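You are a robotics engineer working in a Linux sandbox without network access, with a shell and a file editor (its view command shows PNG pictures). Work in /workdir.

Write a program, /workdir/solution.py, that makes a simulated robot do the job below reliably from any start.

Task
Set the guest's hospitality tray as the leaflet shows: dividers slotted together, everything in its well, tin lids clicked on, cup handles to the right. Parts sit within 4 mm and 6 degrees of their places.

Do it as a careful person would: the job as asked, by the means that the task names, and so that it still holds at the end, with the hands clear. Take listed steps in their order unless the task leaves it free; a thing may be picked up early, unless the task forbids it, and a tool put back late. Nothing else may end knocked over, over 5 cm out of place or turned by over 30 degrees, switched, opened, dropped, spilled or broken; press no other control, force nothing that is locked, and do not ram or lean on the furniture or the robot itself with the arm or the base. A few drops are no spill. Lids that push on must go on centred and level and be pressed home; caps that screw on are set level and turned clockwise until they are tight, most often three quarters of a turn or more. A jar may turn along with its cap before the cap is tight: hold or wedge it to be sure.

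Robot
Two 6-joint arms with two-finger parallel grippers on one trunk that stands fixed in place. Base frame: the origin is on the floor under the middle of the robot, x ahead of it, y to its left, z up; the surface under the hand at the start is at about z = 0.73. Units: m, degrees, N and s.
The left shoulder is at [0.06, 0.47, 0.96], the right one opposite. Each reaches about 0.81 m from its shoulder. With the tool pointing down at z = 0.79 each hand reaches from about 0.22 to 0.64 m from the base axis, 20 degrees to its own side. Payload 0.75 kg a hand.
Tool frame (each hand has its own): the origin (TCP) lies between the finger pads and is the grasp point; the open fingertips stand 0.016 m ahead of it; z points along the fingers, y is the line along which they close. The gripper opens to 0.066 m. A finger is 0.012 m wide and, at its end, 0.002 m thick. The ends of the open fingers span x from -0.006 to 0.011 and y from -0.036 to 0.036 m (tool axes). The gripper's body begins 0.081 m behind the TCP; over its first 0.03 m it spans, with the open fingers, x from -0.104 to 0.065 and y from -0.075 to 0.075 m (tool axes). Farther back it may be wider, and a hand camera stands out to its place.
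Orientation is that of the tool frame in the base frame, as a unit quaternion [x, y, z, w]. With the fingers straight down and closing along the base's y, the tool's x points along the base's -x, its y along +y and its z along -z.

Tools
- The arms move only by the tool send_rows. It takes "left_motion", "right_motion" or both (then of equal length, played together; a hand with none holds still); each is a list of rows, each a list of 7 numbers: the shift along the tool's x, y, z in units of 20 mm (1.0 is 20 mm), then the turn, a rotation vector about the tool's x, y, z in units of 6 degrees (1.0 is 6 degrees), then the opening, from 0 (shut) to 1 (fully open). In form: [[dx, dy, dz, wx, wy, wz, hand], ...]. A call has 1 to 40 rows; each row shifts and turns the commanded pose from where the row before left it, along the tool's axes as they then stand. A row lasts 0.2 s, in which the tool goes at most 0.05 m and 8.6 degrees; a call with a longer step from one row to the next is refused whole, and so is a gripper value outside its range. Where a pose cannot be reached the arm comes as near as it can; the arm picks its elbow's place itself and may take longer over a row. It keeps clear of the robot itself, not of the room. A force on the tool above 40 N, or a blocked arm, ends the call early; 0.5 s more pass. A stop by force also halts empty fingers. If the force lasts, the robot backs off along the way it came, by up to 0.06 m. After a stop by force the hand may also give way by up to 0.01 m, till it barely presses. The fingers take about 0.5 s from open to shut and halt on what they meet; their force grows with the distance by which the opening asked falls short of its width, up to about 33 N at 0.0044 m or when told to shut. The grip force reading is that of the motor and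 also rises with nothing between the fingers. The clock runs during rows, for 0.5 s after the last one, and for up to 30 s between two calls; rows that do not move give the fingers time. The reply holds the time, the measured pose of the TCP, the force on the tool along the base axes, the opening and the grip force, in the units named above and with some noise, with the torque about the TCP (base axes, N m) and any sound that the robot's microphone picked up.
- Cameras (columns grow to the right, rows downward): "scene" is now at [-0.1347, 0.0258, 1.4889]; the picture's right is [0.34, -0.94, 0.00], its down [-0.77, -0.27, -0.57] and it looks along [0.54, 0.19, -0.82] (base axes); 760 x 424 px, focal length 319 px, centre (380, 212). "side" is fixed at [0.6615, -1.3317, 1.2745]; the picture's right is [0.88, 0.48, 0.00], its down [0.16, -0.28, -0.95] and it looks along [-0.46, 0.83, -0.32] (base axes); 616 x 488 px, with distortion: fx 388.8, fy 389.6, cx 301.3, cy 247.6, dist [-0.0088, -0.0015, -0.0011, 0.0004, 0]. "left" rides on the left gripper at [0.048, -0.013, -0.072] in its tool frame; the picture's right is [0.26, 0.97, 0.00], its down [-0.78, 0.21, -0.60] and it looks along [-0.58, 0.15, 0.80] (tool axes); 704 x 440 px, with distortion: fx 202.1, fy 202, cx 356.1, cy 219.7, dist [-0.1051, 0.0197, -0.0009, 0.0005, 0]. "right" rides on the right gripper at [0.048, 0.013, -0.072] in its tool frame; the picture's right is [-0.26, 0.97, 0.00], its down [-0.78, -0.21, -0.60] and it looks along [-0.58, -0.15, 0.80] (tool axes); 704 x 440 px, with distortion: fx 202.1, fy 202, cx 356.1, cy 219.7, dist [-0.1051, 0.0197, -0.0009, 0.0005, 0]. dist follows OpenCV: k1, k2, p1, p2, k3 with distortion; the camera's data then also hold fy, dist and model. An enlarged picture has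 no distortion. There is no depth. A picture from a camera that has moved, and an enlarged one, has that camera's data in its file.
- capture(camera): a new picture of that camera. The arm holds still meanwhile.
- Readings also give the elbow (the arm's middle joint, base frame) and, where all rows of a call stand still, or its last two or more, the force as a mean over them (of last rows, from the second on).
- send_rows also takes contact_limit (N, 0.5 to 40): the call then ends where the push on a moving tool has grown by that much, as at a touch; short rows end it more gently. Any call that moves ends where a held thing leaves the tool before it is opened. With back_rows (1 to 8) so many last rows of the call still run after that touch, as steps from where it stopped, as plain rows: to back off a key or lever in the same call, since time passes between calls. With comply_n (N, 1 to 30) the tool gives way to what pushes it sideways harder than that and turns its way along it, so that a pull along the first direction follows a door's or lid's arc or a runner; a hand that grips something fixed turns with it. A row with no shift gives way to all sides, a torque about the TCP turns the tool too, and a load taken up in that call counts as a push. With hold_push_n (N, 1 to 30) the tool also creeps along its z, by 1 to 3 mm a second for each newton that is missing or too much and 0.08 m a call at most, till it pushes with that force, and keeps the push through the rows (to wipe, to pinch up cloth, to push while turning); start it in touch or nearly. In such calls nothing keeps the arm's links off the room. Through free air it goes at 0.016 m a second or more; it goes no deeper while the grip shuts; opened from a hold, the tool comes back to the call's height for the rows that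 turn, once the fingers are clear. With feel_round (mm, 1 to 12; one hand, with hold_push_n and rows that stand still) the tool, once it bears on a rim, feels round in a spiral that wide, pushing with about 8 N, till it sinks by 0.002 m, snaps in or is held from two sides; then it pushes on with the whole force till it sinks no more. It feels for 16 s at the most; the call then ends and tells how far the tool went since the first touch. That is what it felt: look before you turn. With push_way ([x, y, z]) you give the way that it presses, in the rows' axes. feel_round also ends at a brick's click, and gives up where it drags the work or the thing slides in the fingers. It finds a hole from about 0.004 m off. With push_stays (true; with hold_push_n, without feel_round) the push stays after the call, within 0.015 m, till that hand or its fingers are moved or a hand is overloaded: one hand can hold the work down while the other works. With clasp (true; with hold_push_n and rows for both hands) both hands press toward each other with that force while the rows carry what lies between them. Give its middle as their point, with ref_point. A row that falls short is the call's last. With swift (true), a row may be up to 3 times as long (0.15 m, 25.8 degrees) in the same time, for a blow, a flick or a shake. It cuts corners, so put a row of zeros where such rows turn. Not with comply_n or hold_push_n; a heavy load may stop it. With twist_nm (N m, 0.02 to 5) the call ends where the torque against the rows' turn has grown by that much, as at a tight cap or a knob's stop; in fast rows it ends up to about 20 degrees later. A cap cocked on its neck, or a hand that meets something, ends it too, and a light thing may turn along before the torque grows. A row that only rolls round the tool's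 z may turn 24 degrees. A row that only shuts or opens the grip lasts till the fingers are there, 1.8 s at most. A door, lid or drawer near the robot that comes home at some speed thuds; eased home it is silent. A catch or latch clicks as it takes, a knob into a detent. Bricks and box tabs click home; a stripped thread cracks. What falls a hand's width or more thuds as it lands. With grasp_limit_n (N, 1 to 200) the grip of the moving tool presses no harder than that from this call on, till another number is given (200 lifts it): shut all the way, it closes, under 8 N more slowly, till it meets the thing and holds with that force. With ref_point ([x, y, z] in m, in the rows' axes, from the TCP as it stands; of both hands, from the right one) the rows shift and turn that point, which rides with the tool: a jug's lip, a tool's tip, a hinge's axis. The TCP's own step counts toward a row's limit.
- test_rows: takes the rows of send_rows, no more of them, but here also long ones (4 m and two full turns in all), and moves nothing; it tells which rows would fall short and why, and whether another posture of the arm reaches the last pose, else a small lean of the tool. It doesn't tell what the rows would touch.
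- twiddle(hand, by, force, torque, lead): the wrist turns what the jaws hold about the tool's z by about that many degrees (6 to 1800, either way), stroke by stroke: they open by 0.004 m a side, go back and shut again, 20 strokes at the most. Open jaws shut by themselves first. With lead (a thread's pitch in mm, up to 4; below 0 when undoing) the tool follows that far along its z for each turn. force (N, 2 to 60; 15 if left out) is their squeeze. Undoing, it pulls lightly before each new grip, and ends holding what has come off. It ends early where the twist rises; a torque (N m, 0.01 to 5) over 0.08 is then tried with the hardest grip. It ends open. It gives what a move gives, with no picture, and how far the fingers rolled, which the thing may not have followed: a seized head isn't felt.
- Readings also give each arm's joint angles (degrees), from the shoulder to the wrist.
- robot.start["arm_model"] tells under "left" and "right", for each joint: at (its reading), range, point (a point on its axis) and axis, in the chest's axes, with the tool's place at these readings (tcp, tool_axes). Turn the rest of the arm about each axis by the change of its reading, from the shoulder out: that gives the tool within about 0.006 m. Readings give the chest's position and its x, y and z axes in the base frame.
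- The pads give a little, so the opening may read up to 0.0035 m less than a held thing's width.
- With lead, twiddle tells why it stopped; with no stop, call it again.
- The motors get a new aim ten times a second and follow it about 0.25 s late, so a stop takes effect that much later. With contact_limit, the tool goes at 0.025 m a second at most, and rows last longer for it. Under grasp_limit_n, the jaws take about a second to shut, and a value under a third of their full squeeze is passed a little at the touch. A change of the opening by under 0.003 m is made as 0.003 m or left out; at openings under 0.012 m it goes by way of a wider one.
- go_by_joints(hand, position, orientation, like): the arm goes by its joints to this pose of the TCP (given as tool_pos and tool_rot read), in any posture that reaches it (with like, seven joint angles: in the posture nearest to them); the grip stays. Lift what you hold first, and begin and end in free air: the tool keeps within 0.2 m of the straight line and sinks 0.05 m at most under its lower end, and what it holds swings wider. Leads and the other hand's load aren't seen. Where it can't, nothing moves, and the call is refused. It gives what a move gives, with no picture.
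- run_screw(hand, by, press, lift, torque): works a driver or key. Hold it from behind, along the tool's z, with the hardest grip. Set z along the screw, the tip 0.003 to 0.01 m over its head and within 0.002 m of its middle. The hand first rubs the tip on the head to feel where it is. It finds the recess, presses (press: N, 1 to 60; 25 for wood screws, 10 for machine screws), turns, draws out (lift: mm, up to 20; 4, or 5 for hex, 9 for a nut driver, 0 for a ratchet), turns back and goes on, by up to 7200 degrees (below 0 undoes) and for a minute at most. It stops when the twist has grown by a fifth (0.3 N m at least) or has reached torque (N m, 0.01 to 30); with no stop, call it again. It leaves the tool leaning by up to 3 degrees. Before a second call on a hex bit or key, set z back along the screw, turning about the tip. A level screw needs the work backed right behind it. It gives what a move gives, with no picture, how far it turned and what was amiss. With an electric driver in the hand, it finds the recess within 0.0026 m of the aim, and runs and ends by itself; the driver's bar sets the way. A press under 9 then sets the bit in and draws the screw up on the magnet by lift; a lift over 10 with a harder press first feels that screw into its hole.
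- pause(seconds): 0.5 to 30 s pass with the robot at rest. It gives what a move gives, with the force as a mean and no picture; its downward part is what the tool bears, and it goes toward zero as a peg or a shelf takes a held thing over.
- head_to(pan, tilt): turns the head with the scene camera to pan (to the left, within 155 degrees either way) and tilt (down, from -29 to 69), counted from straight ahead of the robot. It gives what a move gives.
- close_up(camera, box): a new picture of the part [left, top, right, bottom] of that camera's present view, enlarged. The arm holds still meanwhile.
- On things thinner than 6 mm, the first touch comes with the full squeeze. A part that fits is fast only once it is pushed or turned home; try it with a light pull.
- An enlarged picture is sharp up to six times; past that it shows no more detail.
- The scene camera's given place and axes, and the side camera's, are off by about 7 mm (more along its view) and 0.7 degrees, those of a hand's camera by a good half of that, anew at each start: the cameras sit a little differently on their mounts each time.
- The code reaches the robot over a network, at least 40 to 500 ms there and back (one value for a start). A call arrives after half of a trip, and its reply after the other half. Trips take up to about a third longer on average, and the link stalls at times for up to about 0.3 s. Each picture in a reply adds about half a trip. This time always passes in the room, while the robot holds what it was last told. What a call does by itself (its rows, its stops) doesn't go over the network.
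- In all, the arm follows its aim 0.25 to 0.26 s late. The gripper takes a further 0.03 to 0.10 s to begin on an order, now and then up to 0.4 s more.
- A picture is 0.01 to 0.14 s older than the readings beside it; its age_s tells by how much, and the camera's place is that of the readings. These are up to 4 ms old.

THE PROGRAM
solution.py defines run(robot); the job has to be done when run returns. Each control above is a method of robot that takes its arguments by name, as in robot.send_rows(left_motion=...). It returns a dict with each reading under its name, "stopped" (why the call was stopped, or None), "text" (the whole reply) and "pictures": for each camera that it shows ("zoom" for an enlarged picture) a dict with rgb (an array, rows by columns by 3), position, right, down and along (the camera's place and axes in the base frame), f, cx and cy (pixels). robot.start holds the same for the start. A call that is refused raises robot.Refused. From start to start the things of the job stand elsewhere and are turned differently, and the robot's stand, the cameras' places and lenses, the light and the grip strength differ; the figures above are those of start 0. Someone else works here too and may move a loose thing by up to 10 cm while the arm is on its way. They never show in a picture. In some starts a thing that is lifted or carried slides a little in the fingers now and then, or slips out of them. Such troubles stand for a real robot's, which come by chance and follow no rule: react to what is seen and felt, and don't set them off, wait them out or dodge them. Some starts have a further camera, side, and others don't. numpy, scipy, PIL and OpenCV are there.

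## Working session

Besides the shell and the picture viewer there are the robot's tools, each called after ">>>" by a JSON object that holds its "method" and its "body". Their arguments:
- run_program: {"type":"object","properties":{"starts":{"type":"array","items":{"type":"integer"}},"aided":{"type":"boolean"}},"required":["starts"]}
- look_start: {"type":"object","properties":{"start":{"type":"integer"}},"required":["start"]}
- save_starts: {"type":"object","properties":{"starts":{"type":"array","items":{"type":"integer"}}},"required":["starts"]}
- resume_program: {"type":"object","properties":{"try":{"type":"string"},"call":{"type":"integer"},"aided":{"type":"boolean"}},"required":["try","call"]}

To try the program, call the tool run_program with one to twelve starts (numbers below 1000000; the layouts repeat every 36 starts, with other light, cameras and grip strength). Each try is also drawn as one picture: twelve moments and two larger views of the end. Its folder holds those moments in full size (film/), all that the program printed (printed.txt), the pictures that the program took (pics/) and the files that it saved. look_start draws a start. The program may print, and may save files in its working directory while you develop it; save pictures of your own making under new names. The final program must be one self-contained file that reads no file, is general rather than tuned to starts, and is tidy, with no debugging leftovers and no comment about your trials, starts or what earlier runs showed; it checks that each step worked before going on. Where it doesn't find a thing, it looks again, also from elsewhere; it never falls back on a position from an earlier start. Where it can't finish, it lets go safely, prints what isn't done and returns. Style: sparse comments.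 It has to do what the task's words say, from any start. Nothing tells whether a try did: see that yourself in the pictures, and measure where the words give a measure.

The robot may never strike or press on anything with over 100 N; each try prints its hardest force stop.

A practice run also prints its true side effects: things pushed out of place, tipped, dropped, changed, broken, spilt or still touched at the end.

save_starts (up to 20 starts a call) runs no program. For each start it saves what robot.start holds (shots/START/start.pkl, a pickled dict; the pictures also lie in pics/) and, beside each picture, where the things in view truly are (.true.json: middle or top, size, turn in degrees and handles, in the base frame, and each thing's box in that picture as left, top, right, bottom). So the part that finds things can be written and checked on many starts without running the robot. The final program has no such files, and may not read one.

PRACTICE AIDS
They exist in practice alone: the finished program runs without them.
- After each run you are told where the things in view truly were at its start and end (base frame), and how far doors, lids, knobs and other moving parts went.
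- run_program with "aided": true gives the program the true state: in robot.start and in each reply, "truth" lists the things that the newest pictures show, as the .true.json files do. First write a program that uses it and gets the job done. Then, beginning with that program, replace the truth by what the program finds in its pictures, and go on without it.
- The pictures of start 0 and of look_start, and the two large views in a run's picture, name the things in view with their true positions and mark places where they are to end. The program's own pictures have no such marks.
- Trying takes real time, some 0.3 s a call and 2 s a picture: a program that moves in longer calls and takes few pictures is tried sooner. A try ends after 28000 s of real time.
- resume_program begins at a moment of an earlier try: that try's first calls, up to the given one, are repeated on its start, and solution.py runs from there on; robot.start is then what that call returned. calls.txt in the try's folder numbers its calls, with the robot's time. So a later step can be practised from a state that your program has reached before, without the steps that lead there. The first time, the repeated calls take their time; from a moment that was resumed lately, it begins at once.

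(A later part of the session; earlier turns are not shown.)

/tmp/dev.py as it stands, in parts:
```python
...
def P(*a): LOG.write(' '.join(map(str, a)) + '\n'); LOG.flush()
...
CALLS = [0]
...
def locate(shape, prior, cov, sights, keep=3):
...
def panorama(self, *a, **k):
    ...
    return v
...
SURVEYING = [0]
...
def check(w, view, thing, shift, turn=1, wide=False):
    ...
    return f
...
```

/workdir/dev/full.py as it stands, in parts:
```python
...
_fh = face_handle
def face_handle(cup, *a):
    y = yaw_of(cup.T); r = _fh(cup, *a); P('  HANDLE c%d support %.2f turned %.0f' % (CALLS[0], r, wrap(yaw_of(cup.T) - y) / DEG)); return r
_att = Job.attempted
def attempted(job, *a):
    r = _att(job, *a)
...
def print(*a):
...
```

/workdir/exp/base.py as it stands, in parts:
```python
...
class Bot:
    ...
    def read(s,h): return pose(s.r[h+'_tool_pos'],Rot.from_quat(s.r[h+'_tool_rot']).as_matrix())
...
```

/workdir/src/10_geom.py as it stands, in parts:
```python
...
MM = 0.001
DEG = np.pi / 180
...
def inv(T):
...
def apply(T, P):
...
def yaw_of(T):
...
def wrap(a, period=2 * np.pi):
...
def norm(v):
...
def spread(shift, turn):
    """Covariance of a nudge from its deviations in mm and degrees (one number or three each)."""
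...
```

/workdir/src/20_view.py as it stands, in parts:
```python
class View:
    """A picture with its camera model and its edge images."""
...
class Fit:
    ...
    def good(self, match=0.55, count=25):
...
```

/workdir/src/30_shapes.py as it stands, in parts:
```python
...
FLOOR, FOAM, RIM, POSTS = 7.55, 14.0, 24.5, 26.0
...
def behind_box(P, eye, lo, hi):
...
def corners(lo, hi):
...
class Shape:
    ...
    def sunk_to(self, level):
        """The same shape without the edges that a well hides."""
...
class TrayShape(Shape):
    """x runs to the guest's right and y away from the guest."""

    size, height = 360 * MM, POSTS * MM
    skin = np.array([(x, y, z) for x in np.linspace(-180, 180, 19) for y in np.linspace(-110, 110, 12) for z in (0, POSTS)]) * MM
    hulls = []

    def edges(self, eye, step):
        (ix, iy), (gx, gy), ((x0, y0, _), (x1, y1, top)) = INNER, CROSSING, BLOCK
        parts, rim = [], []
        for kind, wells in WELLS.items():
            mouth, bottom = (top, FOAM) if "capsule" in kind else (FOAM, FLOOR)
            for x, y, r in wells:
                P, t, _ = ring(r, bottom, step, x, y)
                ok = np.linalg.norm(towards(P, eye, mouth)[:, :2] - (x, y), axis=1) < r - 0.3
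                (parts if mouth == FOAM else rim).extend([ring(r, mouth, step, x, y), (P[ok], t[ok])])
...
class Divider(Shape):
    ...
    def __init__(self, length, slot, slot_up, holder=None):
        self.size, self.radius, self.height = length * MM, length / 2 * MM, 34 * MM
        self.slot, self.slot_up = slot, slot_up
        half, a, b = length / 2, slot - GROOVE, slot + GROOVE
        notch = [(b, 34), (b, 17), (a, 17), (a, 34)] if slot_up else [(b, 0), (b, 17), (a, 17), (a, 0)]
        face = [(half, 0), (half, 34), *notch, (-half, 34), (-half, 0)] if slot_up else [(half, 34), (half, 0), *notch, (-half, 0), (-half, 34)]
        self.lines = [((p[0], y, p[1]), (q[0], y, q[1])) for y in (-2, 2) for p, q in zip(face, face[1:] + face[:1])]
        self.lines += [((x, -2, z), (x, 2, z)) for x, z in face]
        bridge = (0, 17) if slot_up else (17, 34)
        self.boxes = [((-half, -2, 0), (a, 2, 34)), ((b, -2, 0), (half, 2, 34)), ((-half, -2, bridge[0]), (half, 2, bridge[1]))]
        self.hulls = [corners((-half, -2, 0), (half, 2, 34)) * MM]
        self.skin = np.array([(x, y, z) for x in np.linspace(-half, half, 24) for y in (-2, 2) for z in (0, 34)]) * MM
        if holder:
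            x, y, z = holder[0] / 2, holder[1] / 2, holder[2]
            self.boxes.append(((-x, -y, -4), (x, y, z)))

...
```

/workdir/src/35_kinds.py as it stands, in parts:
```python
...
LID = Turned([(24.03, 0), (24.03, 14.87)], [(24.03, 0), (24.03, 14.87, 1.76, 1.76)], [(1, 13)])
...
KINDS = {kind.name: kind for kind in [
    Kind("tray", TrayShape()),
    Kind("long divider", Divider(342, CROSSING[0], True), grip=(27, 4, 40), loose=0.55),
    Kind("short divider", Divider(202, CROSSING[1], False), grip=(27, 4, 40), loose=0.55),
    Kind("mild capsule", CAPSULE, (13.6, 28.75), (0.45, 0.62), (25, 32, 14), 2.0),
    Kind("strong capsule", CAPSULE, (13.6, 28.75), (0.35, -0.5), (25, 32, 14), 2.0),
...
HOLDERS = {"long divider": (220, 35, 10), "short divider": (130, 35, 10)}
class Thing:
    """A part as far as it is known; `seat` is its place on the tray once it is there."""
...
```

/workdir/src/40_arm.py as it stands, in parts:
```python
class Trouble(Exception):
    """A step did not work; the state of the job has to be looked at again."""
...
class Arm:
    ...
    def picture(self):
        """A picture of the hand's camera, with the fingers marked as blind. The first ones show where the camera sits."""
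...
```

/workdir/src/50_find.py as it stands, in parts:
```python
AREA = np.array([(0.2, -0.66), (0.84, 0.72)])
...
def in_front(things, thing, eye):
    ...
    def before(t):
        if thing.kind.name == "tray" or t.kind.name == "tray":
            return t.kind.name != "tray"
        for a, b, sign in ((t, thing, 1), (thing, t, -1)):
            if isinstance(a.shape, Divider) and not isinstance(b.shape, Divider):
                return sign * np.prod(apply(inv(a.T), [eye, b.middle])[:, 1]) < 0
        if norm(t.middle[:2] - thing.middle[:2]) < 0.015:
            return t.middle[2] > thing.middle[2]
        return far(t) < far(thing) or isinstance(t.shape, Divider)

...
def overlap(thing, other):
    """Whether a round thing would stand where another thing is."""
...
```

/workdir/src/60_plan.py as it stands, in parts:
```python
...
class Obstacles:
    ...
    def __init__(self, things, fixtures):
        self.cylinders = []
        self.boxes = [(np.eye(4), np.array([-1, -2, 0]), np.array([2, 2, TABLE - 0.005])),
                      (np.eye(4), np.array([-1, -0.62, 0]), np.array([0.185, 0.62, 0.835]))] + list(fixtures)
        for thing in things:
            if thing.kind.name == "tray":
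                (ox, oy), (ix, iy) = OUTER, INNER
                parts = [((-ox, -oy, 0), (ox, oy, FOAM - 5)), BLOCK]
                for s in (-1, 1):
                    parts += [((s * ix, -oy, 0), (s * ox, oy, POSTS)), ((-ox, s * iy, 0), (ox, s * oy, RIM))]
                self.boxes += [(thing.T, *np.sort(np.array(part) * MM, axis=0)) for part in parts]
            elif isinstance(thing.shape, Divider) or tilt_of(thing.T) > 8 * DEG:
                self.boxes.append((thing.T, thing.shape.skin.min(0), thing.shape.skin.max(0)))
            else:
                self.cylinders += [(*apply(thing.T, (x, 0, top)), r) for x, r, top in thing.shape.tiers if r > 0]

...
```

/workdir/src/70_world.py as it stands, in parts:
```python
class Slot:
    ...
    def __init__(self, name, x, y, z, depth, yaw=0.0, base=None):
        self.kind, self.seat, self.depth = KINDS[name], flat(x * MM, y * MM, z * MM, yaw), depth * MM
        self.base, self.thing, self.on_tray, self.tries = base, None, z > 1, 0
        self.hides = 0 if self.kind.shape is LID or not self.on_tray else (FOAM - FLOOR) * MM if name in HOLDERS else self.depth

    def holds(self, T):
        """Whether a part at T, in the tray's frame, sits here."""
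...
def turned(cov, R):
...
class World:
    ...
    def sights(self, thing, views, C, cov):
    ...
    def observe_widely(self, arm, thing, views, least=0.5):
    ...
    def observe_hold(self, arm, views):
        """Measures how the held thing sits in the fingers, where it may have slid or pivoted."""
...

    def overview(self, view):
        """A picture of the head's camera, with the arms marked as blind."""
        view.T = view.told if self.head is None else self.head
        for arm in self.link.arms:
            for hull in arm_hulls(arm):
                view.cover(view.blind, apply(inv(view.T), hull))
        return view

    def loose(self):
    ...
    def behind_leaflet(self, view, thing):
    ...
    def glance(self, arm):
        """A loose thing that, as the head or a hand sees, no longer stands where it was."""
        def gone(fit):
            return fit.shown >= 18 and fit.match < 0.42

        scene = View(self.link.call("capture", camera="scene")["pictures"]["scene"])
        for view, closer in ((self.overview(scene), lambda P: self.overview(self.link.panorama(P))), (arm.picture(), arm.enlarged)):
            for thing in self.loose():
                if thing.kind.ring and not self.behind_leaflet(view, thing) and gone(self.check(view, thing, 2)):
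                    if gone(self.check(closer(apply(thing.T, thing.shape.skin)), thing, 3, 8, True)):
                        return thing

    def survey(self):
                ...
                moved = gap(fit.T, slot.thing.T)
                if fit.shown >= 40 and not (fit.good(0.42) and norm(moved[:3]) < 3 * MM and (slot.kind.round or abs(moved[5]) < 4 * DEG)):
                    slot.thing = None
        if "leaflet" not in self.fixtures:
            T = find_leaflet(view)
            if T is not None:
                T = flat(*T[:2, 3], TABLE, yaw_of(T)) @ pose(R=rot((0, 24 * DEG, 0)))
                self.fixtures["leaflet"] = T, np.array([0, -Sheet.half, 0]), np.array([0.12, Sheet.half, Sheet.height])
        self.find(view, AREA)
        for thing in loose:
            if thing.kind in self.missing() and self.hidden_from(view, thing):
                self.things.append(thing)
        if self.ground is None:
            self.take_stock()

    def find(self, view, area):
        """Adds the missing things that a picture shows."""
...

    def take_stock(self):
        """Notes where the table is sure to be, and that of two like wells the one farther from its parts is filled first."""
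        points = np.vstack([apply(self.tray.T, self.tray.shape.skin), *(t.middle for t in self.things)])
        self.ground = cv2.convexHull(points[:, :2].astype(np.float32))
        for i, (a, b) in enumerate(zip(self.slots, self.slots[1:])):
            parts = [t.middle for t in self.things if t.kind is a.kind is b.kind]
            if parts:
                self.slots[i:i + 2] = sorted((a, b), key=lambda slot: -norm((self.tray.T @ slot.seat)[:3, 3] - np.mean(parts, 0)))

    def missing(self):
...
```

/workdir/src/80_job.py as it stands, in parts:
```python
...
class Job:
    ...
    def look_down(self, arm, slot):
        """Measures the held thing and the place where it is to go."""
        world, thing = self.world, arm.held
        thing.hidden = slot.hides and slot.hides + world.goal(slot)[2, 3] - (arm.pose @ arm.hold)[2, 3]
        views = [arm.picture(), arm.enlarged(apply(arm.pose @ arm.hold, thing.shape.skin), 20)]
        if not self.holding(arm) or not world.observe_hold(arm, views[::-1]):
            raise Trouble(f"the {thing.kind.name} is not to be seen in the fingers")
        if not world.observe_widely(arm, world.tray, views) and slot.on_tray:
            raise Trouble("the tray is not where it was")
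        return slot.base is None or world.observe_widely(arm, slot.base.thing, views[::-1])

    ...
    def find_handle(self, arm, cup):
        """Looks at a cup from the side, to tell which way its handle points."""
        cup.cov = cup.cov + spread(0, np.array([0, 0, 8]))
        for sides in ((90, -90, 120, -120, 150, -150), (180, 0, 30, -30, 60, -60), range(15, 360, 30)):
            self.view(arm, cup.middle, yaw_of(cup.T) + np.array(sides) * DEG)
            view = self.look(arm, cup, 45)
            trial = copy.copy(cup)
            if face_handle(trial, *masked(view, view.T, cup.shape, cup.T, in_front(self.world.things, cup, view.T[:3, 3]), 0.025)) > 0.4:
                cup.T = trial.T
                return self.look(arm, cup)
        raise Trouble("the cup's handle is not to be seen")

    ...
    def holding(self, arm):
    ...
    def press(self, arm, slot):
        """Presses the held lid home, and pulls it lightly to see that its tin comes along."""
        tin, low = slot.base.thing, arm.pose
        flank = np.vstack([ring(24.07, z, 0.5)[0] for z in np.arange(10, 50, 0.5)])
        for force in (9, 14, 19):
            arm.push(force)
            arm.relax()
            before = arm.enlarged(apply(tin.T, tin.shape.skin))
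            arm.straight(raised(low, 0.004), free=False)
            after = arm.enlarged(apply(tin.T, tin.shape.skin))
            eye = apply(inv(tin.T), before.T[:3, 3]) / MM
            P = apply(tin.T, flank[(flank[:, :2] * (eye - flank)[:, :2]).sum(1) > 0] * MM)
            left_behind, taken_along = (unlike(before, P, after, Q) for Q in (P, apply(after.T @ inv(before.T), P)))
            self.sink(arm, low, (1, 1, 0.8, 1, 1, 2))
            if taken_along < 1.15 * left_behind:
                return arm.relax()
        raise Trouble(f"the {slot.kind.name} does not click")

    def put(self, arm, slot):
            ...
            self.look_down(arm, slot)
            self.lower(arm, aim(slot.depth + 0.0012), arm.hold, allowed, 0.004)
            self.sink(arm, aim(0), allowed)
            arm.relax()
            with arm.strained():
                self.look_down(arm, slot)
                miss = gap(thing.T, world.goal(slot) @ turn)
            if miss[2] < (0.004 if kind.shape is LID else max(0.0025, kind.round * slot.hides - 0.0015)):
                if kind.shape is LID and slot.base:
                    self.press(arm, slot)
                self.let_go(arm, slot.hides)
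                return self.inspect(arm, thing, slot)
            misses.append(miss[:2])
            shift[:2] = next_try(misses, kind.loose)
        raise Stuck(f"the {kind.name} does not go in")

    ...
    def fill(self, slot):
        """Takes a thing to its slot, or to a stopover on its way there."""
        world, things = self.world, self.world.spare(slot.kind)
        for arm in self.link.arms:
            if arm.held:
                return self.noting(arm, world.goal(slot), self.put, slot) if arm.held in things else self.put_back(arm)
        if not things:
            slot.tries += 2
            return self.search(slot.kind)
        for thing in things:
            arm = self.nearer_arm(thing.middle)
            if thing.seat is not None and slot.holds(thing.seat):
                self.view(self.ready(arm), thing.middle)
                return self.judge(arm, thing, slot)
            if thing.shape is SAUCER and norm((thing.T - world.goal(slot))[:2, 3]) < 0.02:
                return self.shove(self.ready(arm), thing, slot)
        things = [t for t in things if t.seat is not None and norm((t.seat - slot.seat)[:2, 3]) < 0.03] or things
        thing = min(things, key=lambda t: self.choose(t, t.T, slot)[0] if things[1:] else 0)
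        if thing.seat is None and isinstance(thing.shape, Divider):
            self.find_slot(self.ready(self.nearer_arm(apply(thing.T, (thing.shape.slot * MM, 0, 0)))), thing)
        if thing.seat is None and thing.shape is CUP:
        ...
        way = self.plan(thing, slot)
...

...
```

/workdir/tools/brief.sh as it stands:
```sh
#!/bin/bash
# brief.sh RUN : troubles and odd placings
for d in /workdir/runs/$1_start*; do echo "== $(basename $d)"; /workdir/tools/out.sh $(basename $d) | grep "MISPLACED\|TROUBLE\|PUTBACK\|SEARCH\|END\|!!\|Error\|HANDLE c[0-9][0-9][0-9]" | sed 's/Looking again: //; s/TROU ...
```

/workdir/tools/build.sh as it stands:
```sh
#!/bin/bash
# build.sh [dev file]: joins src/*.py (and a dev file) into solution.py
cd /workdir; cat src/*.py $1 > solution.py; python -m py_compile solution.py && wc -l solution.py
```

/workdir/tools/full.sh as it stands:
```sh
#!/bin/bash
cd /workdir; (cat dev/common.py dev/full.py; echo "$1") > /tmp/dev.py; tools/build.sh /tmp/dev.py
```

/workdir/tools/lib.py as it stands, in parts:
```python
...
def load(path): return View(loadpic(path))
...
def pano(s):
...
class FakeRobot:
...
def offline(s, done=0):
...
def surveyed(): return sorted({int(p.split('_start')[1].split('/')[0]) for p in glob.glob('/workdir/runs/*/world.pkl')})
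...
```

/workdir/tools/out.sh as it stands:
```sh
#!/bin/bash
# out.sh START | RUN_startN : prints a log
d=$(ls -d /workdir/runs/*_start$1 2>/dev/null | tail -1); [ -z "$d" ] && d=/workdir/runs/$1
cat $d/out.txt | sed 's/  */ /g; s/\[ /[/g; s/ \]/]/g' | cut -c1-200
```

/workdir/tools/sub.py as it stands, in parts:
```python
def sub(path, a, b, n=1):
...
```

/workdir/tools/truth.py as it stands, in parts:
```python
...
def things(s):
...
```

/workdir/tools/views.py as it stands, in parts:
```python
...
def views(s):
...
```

View /workdir/view/a.png

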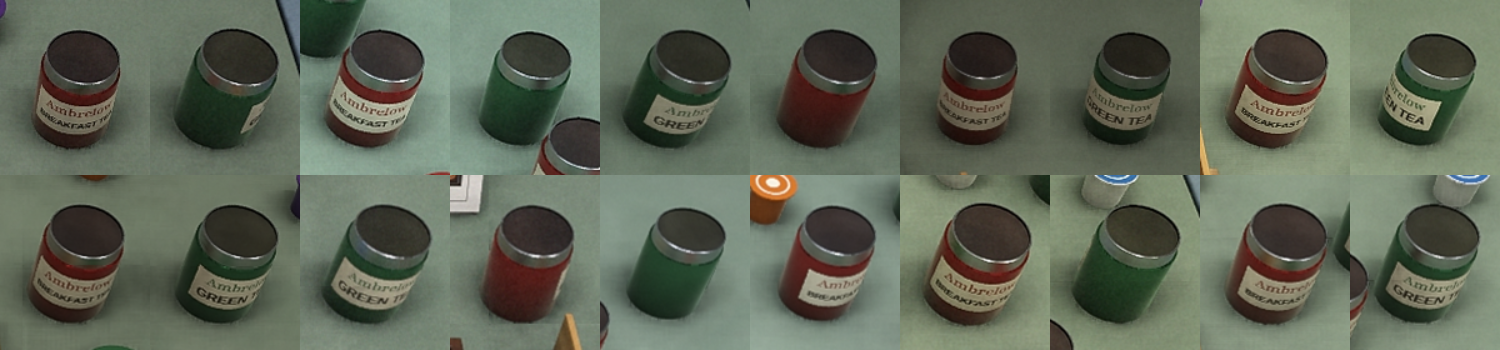

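```bash
cd /workdir; cat tools/sub.py; cat > /tmp/e.py <<'E'
exec(open('tools/sub.py').read())
# handle
sub(J,'''        for sides in ((90, -90, 120, -120, 150, -150), (180, 0, 30, -30, 60, -60), range(15, 360, 30)):''',
'''        for sides in ((90, -90, 120, -120, 150, -150), (30, -30, 60, -60), (0, 180, 165, -165)):''')
sub(J,'''view.T[:3, 3]), 0.025)) > 0.4:''','''view.T[:3, 3]), 0.025)) > 0.28:''')
# lid rim
sub(W,'''        self.hides = 0 if self.kind.shape is LID or not self.on_tray else (FOAM - FLOOR) * MM if name in HOLDERS else self.depth
''','''        # A tin's lid that is home shows no lower edge.
        self.hides = self.on_tray * (2.5 if base and self.kind.shape is LID else FOAM - FLOOR if name in HOLDERS else depth) * MM
''')
sub(J,'''        if not self.holding(arm) or not world.observe_hold(arm, views[::-1]):
            raise Trouble(f"the {thing.kind.name} is not to be seen in the fingers")
        if not world.observe_widely(arm, world.tray, views) and slot.on_tray:
            raise Trouble("the tray is not where it was")
''','''        if not self.holding(arm) or not world.observe_hold(arm, views[::-1]) and thing.hidden <= 0:
            raise Trouble(f"the {thing.kind.name} is not to be seen in the fingers")
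        if not world.observe_widely(arm, world.tray, views) and slot.on_tray:
            raise Trouble("the tray is not where it was")
        if isinstance(thing.shape, Divider):
            world.observe_from_head(arm)
''')
sub(W,'''    def overview(self, view):''','''    def observe_from_head(self, arm):
        """Measures the held thing against the tray with the head's camera, which sees the end that is far from the hand."""
        thing, T = arm.held, arm.pose
        view = self.overview(self.link.panorama(apply(self.tray.T, self.tray.shape.skin)))
        tray = self.check(view, self.tray, 2, 0.5, True)
        C, cov = self.tray.T @ inv(tray.T) @ view.T, turned(arm.hold_cov, T[:3, :3]) + spread(0.15, 0.02)
        fit = locate(thing.shape.sunk_to(thing.hidden), thing.T, cov, self.sights(thing, [view], C, cov))
        if tray.good(0.6, 150) and fit.good(0.6, 60):
            thing.T, arm.hold, arm.hold_cov = fit.T, inv(T) @ fit.T, turned(fit.cov, T[:3, :3].T)

    def overview(self, view):''')
sub(W,'''        for view, closer in ((self.overview(scene), lambda P: self.overview(self.link.panorama(P))), (arm.picture(), arm.enlarged)):
            for thing in self.loose():
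                if thing.kind.ring and not self.behind_leaflet(view, thing) and gone(self.check(view, thing, 2)):
                    if gone(self.check(closer(apply(thing.T, thing.shape.skin)), thing, 3, 8, True)):
                        return thing
''','''        doubtful = [thing for thing in self.loose() if thing.kind.ring]
        for view, closer in ((self.overview(scene), lambda P: self.overview(self.link.panorama(P))), (arm.picture(), arm.enlarged)):
            for thing in [thing for thing in doubtful if not self.behind_leaflet(view, thing)]:
                fit = self.check(view, thing, 2)
                if gone(fit):
                    fit = self.check(closer(apply(thing.T, thing.shape.skin)), thing, 3, 8, True)
                    if gone(fit):
                        return thing
                if fit.good(0.55, 12):
                    doubtful.remove(thing)
''')
sub(S,'''    hulls = []

''','''    hulls = [skin]

''')
sub(S,'''        self.hulls = [corners((-half, -2, 0), (half, 2, 34)) * MM]
''','''        self.hulls = [corners((x, -2, 0), (x + length / 10, 2, 34)) * MM for x in np.arange(10) * length / 10 - half]
''')
sub(F,'''        if thing.kind.name == "tray" or t.kind.name == "tray":
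            return t.kind.name != "tray"
''','''        if thing.kind.name == "tray":
            return True
        if t.kind.name == "tray":
            return not overlap(thing, t) and behind_box(apply(inv(t.T) @ thing.T, thing.shape.skin), apply(inv(t.T), eye), *t.shape.skin[[0, -1]]).any()
''')
E
python /tmp/e.py; grep -n "hides" src/*.py | grep -v "def hides\|\.hides(" 
```

```text
def sub(path, a, b, n=1):
    s=open(path).read()
    assert s.count(a)>=1, (path, a)
    assert n!=1 or s.count(a)==1, (path, a, s.count(a))
    open(path,'w').write(s.replace(a,b))
def cut(path, a, b, new):
    s=open(path).read()
    assert s.count(a)==1, (path, a, s.count(a))
    i=s.index(a); j=s.index(b,i) if b else len(s)
    open(path,'w').write(s[:i]+new+s[j:])
G,V,S,K,A,F,PL,W,J=['src/%s.py'%n for n in ('10_geom','20_view','30_shapes','35_kinds','40_arm','50_find','60_plan','70_world','80_job')]
src/30_shapes.py:63:        """The same shape without the edges that a well hides."""
src/70_world.py:10:        self.hides = self.on_tray * (2.5 if base and self.kind.shape is LID else FOAM - FLOOR if name in HOLDERS else depth) * MM
src/80_job.py:107:        poses = np.array([laying(hold, tilts, slot.hides)[[0, -4, -1]] for tilts in TILTS])
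src/80_job.py:211:        thing.hidden = slot.hides and slot.hides + world.goal(slot)[2, 3] - (arm.pose @ arm.hold)[2, 3]
src/80_job.py:360:            if miss[2] < (0.004 if kind.shape is LID else max(0.0025, kind.round * slot.hides - 0.0015)):
src/80_job.py:363:                self.let_go(arm, slot.hides)
src/80_job.py:383:            return world.goal(slot) @ turns(saucer.kind)[turn] @ laying(hold(), TILTS[tilt], slot.hides)
src/80_job.py:391:        self.let_go(arm, slot.hides)
```

```bash
cd /workdir; cat > /tmp/e.py <<'E'
exec(open('tools/sub.py').read())
sub(W,'''        self.find(view, AREA)
        for thing in loose:''','''        self.find(view, AREA)
        self.find_seated(view)
        for thing in loose:''')
sub(W,'''    def take_stock(self):''','''    def find_seated(self, view):
        """Adds the missing things that a picture shows in their slots, or under a thing that it shows there."""
        borne = []
        for slot in self.slots[::-1]:
            thing = Thing(slot.kind, self.tray.T @ slot.seat, spread(1.5, np.array([0.5, 0.5, 2])))
            thing.seat, thing.hidden = slot.seat, slot.hides
            if slot.kind in self.missing() and not any(t.kind is slot.kind and norm(t.middle - thing.middle) < 0.02 for t in self.things):
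                if slot in borne or self.check(view, thing, 1.5, 6).good(0.7, 40):
                    self.things.append(thing)
                    borne.append(slot.base)

    def take_stock(self):''')
sub(W,'''        self.base, self.thing, self.on_tray, self.tries = base, None, z > 1, 0
''','''        self.base, self.thing, self.on_tray, self.tries = base, None, z > 1, 0
        self.needs_press = bool(base) and self.kind.shape is LID
''')
sub(W,'''(2.5 if base and self.kind.shape is LID else''','''(2.5 if self.needs_press else''')
sub(J,'''                if kind.shape is LID and slot.base:
''','''                if kind.shape is LID and slot.base:
''')
sub(J,'''            if taken_along < 1.15 * left_behind:
''','''            if taken_along < 1.15 * left_behind:
                slot.needs_press = False
''')
sub(J,'''            if thing.seat is not None and slot.holds(thing.seat):''','''            if thing.seat is not None and slot.holds(thing.seat) and not slot.needs_press:''')
sub('dev/full.py','''r = _fh(cup, *a); P('  HANDLE c%d support %.2f turned %.0f' % (CALLS[0], r, wrap(yaw_of(cup.T) - y) / DEG)); return r''','''r = _fh(cup, *a)
    if not SURVEYING[0]: P('  HANDLE c%d support %.2f turned %.0f' % (CALLS[0], r, wrap(yaw_of(cup.T) - y) / DEG))
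    return r''')
E
python /tmp/e.py
cat > /tmp/a.py <<'E'
exec(open('tools/lib.py').read())
# false positives of find_seated on empty trays, and hits on full ones
mx={}
for s in surveyed():
    job=offline(s); w=job.world; v=pano(s); d=pickle.load(open(sorted(glob.glob(f'/workdir/runs/*_start{s}/world.pkl'))[-1],'rb')); v.T=d['head']
    for slot in w.slots:
        t=Thing(slot.kind, w.tray.T@slot.seat, None); t.hidden=slot.hides
        f=w.check(v,t,1.5,6); mx[slot.kind.name]=max(mx.get(slot.kind.name,0), round(f.match,2))
print(mx)
for run,n in (('034_start5',903),('034_start29',1209)):
    s=int(run.split('start')[1]); job=Job(FakeRobot(s)); w=job.world
    d=pickle.load(open(f'runs/{run}/world{n}.pkl','rb'))
    w.things=[Thing(KINDS[k],T,spread(1,1)) for k,T in d['things']][:1]; w.tray=w.things[0]
    v=View(pickle.load(open(f'runs/{run}/pano{n}.pkl','rb'))); v.T=d['head']
    w.find_seated(v); print([t.kind.name for t in w.things])
E
python /tmp/a.py
```

```text
{'long divider': 0.37, 'short divider': 0.57, 'strong capsule': 0.24, 'mild capsule': 0.2, 'milk': 0.2, 'green tin': 0.23, 'red tin': 0.22, 'sugar bowl': 0.27, 'green lid': 0.35, 'red lid': 0.41, 'sugar lid': 0.27, 'saucer': 0.31, 'cup': 0.18, 'bottle': 0.22}
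['tray', 'sugar lid', 'red lid', 'sugar bowl', 'red tin', 'milk', 'milk', 'mild capsule', 'mild capsule', 'strong capsule', 'strong capsule', 'short divider', 'long divider']
['tray', 'saucer', 'saucer', 'sugar lid', 'red lid', 'green lid', 'sugar bowl', 'red tin', 'green tin', 'milk', 'milk', 'mild capsule', 'mild capsule', 'strong capsule', 'strong capsule', 'short divider', 'long divider']
```

```bash
cd /workdir; sed -i 's/\.good(0.7, 40):/.good(0.65, 40):/' src/70_world.py
cat > dev/only.py <<'E'
_lo = leaflet_order
def leaflet_order():
    s = _lo()
    for i, x in enumerate(s):
        if i not in ONLY: x.tries = 99
    return s
E
tools/full.sh "ONLY=(0,1)
$(cat dev/only.py)"
```

```text
2378 solution.py
```

>>> {"method": "run_program", "body": {"starts": [18,27,3,23]}}

```text
start 18: the program ran to its end; ended at 210 s after 246 calls; force stops 0; side effects: none; picture: runs/035_start18/film.png
truly, at the start (base frame, m): hospitality tray middle [0.458, 0.067, 0.743], turned -88.0 degrees; long divider middle [0.643, 0.059, 0.751], turned -86.0 degrees; short divider middle [0.452, -0.157, 0.751], turned 4.0 degrees; strong coffee capsule middle [0.689, -0.176, 0.744], turned 52.0 degrees; strong coffee capsule middle [0.419, -0.384, 0.744], turned 32.0 degrees; mild coffee capsule middle [0.706, -0.333, 0.744], turned -108.0 degrees; mild coffee capsule middle [0.359, -0.345, 0.744], turned -71.0 degrees; milk portion middle [0.514, -0.407, 0.743], turned -80.0 degrees; milk portion middle [0.387, -0.269, 0.743], turned -77.0 degrees; green tea tin middle [0.598, -0.291, 0.76], turned -89.0 degrees; breakfast tea tin middle [0.62, -0.227, 0.76], turned -92.0 degrees; sugar bowl middle [0.65, 0.55, 0.753], turned 13.0 degrees; sugar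 bowl lid middle [0.552, 0.523, 0.744], turned -92.0 degrees; saucer middle [0.391, 0.352, 0.74], turned -88.0 degrees; coffee cup middle [0.534, 0.306, 0.758], turned 11.0 degrees; saucer middle [0.395, 0.489, 0.74], turned 18.0 degrees
truly, at the end (base frame, m): hospitality tray middle [0.458, 0.067, 0.743], turned -87.0 degrees; long divider middle [0.473, 0.069, 0.755], turned -87.0 degrees; short divider middle [0.463, -0.014, 0.755], turned 3.0 degrees; strong coffee capsule middle [0.689, -0.176, 0.744], turned 52.0 degrees; strong coffee capsule middle [0.419, -0.384, 0.744], turned 32.0 degrees; mild coffee capsule middle [0.706, -0.333, 0.744], turned -108.0 degrees; mild coffee capsule middle [0.359, -0.345, 0.744], turned -71.0 degrees; milk portion middle [0.514, -0.407, 0.743], turned -80.0 degrees; milk portion middle [0.387, -0.269, 0.743], turned -77.0 degrees; green tea tin middle [0.598, -0.291, 0.76], turned -89.0 degrees; breakfast tea tin middle [0.62, -0.227, 0.76], turned -92.0 degrees; sugar bowl middle [0.65, 0.55, 0.753], turned 13.0 degrees; sugar bowl lid middle [0.552, 0.523, 0.744], turned -92.0 degrees; saucer middle [0.391, 0.352, 0.74], turned -88.0 degrees; coffee cup middle [0.534, 0.306, 0.758], turned 11.0 degrees; saucer middle [0.395, 0.489, 0.74], turned 18.0 degrees
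Not done: strong capsule, strong capsule, mild capsule, mild capsule, milk, milk, green tin, red tin, sugar bowl, green lid, red lid, sugar lid, saucer, saucer, cup, cup, bottle, bottle

start 27: the program ran to its end; ended at 228 s after 232 calls; force stops 0; side effects: none; picture: runs/035_start27/film.png
truly, at the start (base frame, m): hospitality tray middle [0.427, 0.014, 0.743], turned -87.0 degrees; long divider middle [0.593, -0.022, 0.751], turned -89.0 degrees; short divider middle [0.415, -0.21, 0.751], turned -2.0 degrees; strong coffee capsule middle [0.364, -0.371, 0.744], turned 156.0 degrees; strong coffee capsule middle [0.381, -0.452, 0.744], turned 82.0 degrees; mild coffee capsule middle [0.65, -0.385, 0.744], turned -12.0 degrees; mild coffee capsule middle [0.283, -0.279, 0.744], turned 161.0 degrees; milk portion middle [0.435, -0.456, 0.743], turned -111.0 degrees; milk portion middle [0.494, -0.47, 0.743], turned -90.0 degrees; green tea tin middle [0.539, -0.356, 0.76], turned -7.0 degrees; breakfast tea tin middle [0.575, -0.276, 0.76], turned -138.0 degrees; sugar bowl middle [0.696, 0.411, 0.753], turned 63.0 degrees; sugar bowl lid middle [0.517, 0.498, 0.744], turned 5.0 degrees; saucer middle [0.354, 0.328, 0.74], turned -92.0 degrees; coffee cup middle [0.5, 0.256, 0.758], turned -12.0 degrees; saucer middle [0.331, 0.464, 0.74], turned -165.0 degrees
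truly, at the end (base frame, m): hospitality tray middle [0.427, 0.014, 0.743], turned -87.0 degrees; long divider middle [0.44, 0.016, 0.755], turned -87.0 degrees; short divider middle [0.43, -0.068, 0.755], turned 3.0 degrees; strong coffee capsule middle [0.364, -0.371, 0.744], turned 156.0 degrees; strong coffee capsule middle [0.381, -0.452, 0.744], turned 82.0 degrees; mild coffee capsule middle [0.65, -0.385, 0.744], turned -12.0 degrees; mild coffee capsule middle [0.283, -0.279, 0.744], turned 161.0 degrees; milk portion middle [0.435, -0.456, 0.743], turned -111.0 degrees; milk portion middle [0.494, -0.47, 0.743], turned -90.0 degrees; green tea tin middle [0.539, -0.356, 0.76], turned -7.0 degrees; breakfast tea tin middle [0.575, -0.276, 0.76], turned -138.0 degrees; sugar bowl middle [0.696, 0.411, 0.753], turned 63.0 degrees; sugar bowl lid middle [0.517, 0.498, 0.744], turned 5.0 degrees; saucer middle [0.354, 0.328, 0.74], turned -92.0 degrees; coffee cup middle [0.5, 0.256, 0.758], turned -12.0 degrees; saucer middle [0.331, 0.464, 0.74], turned -165.0 degrees
Not done: strong capsule, strong capsule, mild capsule, mild capsule, milk, milk, green tin, red tin, sugar bowl, green lid, red lid, sugar lid, saucer, saucer, cup, cup, bottle, bottle

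start 3: the program ran to its end; ended at 267 s after 221 calls; force stops 0; side effects: none; picture: runs/035_start3/film.png
truly, at the start (base frame, m): hospitality tray middle [0.482, 0.066, 0.743], turned -88.0 degrees; long divider middle [0.64, 0.07, 0.751], turned -89.0 degrees; short divider middle [0.447, -0.153, 0.751], turned 2.0 degrees; strong coffee capsule middle [0.328, -0.075, 0.744], turned -155.0 degrees; strong coffee capsule middle [0.592, -0.406, 0.744], turned -34.0 degrees; mild coffee capsule middle [0.36, -0.24, 0.744], turned 51.0 degrees; mild coffee capsule middle [0.463, -0.223, 0.744], turned 94.0 degrees; milk portion middle [0.659, -0.382, 0.743], turned -153.0 degrees; milk portion middle [0.337, -0.354, 0.743], turned 0.0 degrees; green tea tin middle [0.655, -0.298, 0.76], turned -114.0 degrees; breakfast tea tin middle [0.63, -0.168, 0.76], turned -104.0 degrees; sugar bowl middle [0.726, 0.49, 0.753], turned -117.0 degrees; sugar bowl lid middle [0.605, 0.499, 0.744], turned -160.0 degrees; saucer middle [0.408, 0.369, 0.74], turned -94.0 degrees; coffee cup middle [0.524, 0.299, 0.758], turned 7.0 degrees; saucer middle [0.431, 0.534, 0.74], turned 107.0 degrees
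truly, at the end (base frame, m): hospitality tray middle [0.482, 0.066, 0.743], turned -88.0 degrees; long divider middle [0.496, 0.066, 0.755], turned -88.0 degrees; short divider middle [0.486, -0.016, 0.755], turned 2.0 degrees; strong coffee capsule middle [0.328, -0.075, 0.744], turned -155.0 degrees; strong coffee capsule middle [0.592, -0.406, 0.744], turned -34.0 degrees; mild coffee capsule middle [0.36, -0.24, 0.744], turned 51.0 degrees; mild coffee capsule middle [0.401, -0.239, 0.744], turned 91.0 degrees; milk portion middle [0.659, -0.382, 0.743], turned -153.0 degrees; milk portion middle [0.337, -0.354, 0.743], turned 0.0 degrees; green tea tin middle [0.655, -0.298, 0.76], turned -114.0 degrees; breakfast tea tin middle [0.63, -0.168, 0.76], turned -104.0 degrees; sugar bowl middle [0.726, 0.49, 0.753], turned -117.0 degrees; sugar bowl lid middle [0.605, 0.499, 0.744], turned -160.0 degrees; saucer middle [0.408, 0.369, 0.74], turned -94.0 degrees; coffee cup middle [0.524, 0.299, 0.758], turned 7.0 degrees; saucer middle [0.431, 0.534, 0.74], turned 107.0 degrees
Not done: strong capsule, strong capsule, mild capsule, mild capsule, milk, milk, green tin, red tin, sugar bowl, green lid, red lid, sugar lid, saucer, saucer, cup, cup, bottle, bottle

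start 23: the program ran to its end; ended at 163 s after 190 calls; force stops 0; side effects: none; picture: runs/035_start23/film.png
truly, at the start (base frame, m): hospitality tray middle [0.473, -0.025, 0.743], turned -93.0 degrees; long divider middle [0.639, -0.027, 0.751], turned -91.0 degrees; short divider middle [0.463, -0.257, 0.751], turned 0.0 degrees; strong coffee capsule middle [0.323, -0.422, 0.744], turned -9.0 degrees; strong coffee capsule middle [0.388, -0.446, 0.744], turned 3.0 degrees; mild coffee capsule middle [0.68, -0.331, 0.744], turned 147.0 degrees; mild coffee capsule middle [0.417, -0.508, 0.744], turned -19.0 degrees; milk portion middle [0.487, -0.495, 0.743], turned -82.0 degrees; milk portion middle [0.385, -0.382, 0.743], turned -91.0 degrees; green tea tin middle [0.635, -0.443, 0.76], turned 152.0 degrees; breakfast tea tin middle [0.578, -0.338, 0.76], turned 61.0 degrees; sugar bowl middle [0.725, 0.364, 0.753], turned -178.0 degrees; sugar bowl lid middle [0.516, 0.447, 0.744], turned 49.0 degrees; saucer middle [0.389, 0.243, 0.74], turned -89.0 degrees; coffee cup middle [0.549, 0.209, 0.758], turned 4.0 degrees; saucer middle [0.389, 0.428, 0.74], turned -103.0 degrees
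truly, at the end (base frame, m): hospitality tray middle [0.473, -0.025, 0.743], turned -93.0 degrees; long divider middle [0.488, -0.026, 0.755], turned -93.0 degrees; short divider middle [0.47, -0.106, 0.755], turned -3.0 degrees; strong coffee capsule middle [0.323, -0.422, 0.744], turned -9.0 degrees; strong coffee capsule middle [0.388, -0.446, 0.744], turned 3.0 degrees; mild coffee capsule middle [0.68, -0.331, 0.744], turned 147.0 degrees; mild coffee capsule middle [0.417, -0.508, 0.744], turned -19.0 degrees; milk portion middle [0.487, -0.495, 0.743], turned -82.0 degrees; milk portion middle [0.385, -0.382, 0.743], turned -91.0 degrees; green tea tin middle [0.635, -0.443, 0.76], turned 152.0 degrees; breakfast tea tin middle [0.578, -0.338, 0.76], turned 61.0 degrees; sugar bowl middle [0.725, 0.364, 0.753], turned -178.0 degrees; sugar bowl lid middle [0.516, 0.447, 0.744], turned 49.0 degrees; saucer middle [0.389, 0.243, 0.74], turned -89.0 degrees; coffee cup middle [0.549, 0.209, 0.758], turned 4.0 degrees; saucer middle [0.389, 0.428, 0.74], turned -103.0 degrees
Not done: strong capsule, strong capsule, mild capsule, mild capsule, milk, milk, green tin, red tin, sugar bowl, green lid, red lid, sugar lid, saucer, saucer, cup, cup, bottle, bottle
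```

```bash
cd /workdir; tools/brief.sh 035; for s in 18 27 3 23; do echo == $s; tools/out.sh 035_start$s | grep "PICK\|sink\|PLACED" | cut -c1-120; done; tools/out.sh 035_start18 | awk '/PUT/ {p=1} p' | grep "fit\|look_down" | head -16 | cut -c1-120
```

```text
== 035_start18

c246 Not done: strong capsule, strong capsule, mild capsule, mild capsule, milk, milk, green tin, red tin, sug
END c246 real 372 cpu 17
== 035_start23

c190 Not done: strong capsule, strong capsule, mild capsule, mild capsule, milk, milk, green tin, red tin, sug
END c190 real 297 cpu 16
== 035_start27

c232 Not done: strong capsule, strong capsule, mild capsule, mild capsule, milk, milk, green tin, red tin, sug
END c232 real 386 cpu 16
== 035_start3

c114 the mild capsule has been moved.
c221 Not done: strong capsule, strong capsule, mild capsule, mild capsule, milk, milk, green tin, red tin, sug
END c221 real 418 cpu 20
== 18
PICK c41 long divider left [647.17 62.91 733.24] grasp [-161.83 0. 35.18] lean 30 q [-14. 77. 29. -31. 66. 82.]
 sink c107 err [-0.35 -0.19 16.64 -0.02 -0.04 -0.12] F [3.1 -4.1 9.2]
 sink c137 err [-0.8 0.36 -0.97 0.01 -0.07 -0.13] F [-5.5 2.6 8.]
 PLACED c149 long divider [-0.08 -0.44 -0.72 -0.1] tilt 0.0 t 131
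PICK c159 short divider right [456.41 -152.28 733.61] grasp [44.32 0. 35.35] lean 22 q [41. 53. 76. -23. 35. 53.]
 sink c221 err [1.48 0.7 -1.4 -0.24 0.32 0.16] F [6.8 8.5 7.7]
 PLACED c232 short divider [-0.28 1.78 -2.09 -0.11] tilt 0.3 t 196
== 27
PICK c39 long divider right [592.69 -29.35 733.39] grasp [160.68 -0. 35.35] lean 22 q [22. 76. 30. 21. 70. -77.]
 sink c91 err [0.83 0.64 1.8 0.75 -0.2 -0.19] F [-3.9 -2.1 9.1]
 sink c127 err [0.08 -0.6 -0.9 -0.18 -0.21 -0.03] F [-6.4 -6.8 7.8]
 PLACED c138 long divider [-0.11 0.22 0.07 0.08] tilt 0.2 t 137
PICK c145 short divider right [412.79 -216.82 734.18] grasp [46.65 0. 35.22] lean 6 q [34. 50. 80. -5. 47. 38.]
 sink c207 err [0.19 0. -0.16 -1.01 0.4 0.19] F [-8.6 -9.2 3.6]
 PLACED c218 short divider [0.4 0.14 -0.23 -0.15] tilt 0.8 t 211
== 3
PICK c35 long divider left [650.54 72.15 733.33] grasp [-141.83 -0.85 35.13] lean 31 q [-16. 78. 29. -31. 62. 87.]
 sink c95 err [0.26 0.01 -1.11 0.06 -0.18 -0.08] F [-2.7 0.1 5.4]
 PLACED c107 long divider [-0.11 0.23 -0.71 -0.] tilt 0.2 t 133
PICK c136 short divider right [458.42 -150.9 733.71] grasp [43.17 0. 35.18] lean 30 q [43. 51. 82. -40. 29. 75.]
 sink c196 err [0.42 0.21 -0.98 0.42 0.04 0.11] F [-8.6 -10.4 5.3]
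 PLACED c208 short divider [-0.09 0.55 -1.51 -0.04] tilt 0.6 t 249
== 23
PICK c39 long divider right [637.96 -26.61 733.56] grasp [161.83 -0.43 35.17] lean 30 q [18. 79. 25. 31. 64. -86.]
 sink c90 err [0.23 -0.48 -0.71 0.08 -0.36 -0.07] F [-6.6 -3.7 8.4]
 PLACED c101 long divider [0.05 0.01 -0.51 0.04] tilt 0.1 t 93
PICK c109 short divider right [461.59 -256.36 732.94] grasp [46.65 0. 35.22] lean 6 q [26. 51. 77. -2. 46. 26.]
 sink c166 err [0.92 0.36 -1.14 -0.03 0.13 0.06] F [-3.7 -3.6 7.8]
 PLACED c177 short divider [-0.32 1.36 -2.04 0.] tilt 0.3 t 150
 fit35 c86 divider m0.94 n116 d [0.11 -0.1 0.39 -0.19 0.01 0.04] sd [0.81 0.74 4.45]
 fit36 c86 tray m0.92 n1054 d [0.98 -0.55 0.47 -0.09 0.07 0.08] sd [0.19 0.19 0.16]
 fit37 c88 tray m0.98 n2004 d [0.1 0.02 -0.11 0.02 -0. -0.01] sd [0.46 0.14 0.55]
 fit38 c88 divider m0.92 n502 d [-0.18 0.16 0.66 -0.21 -0.16 -0.04] sd [0.64 0.24 0.78]
 look_down c88 True thing-goal [-0.04 -0.13 32.82] tilt 0.3 w 3.0
 fit39 c94 divider m0.95 n118 d [0.08 -0.1 0.25 -0.1 0.01 -0.] sd [0.61 0.49 2.4]
 fit40 c94 tray m0.91 n976 d [-0.63 0.03 -0.37 -0.03 -0.02 -0.05] sd [0.19 0.18 0.14]
 fit41 c96 tray m0.98 n2058 d [0.35 0. -0.02 0.03 -0. -0.01] sd [0.46 0.13 0.55]
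 fit42 c96 divider m0.95 n518 d [-0.03 0.38 1.35 -0.33 -0.21 -0.01] sd [0.55 0.19 0.66]
 look_down c96 True thing-goal [0.76 0.03 24.84] tilt 0.5 w 3.0
 fit43 c110 divider m0.83 n104 d [-0.3 0.07 -0.57 0.21 -0.02 -0.12] sd [0.64 0.49 2.51]
 fit44 c110 tray m0.93 n925 d [0.11 -0.51 0.61 -0.19 -0.02 -0.03] sd [0.2 0.17 0.16]
 fit45 c112 tray m0.98 n1993 d [0.32 0.05 -0.02 0.04 -0. 0.] sd [0.45 0.12 0.54]
 fit46 c112 divider m0.74 n398 d [-0.18 0.87 -5.89 2.23 0.08 -0.03] sd [0.64 0.33 0.8]
 look_down c112 True thing-goal [-0.87 1.06 9.67] tilt 2.6 w 3.0
 fit47 c117 divider m0.94 n114 d [0.28 -0.04 0.33 -0.17 0.01 0.11] sd [0.6 0.52 2.46]
```

```bash
cd /workdir; tools/full.sh
```

```text
2372 solution.py
```

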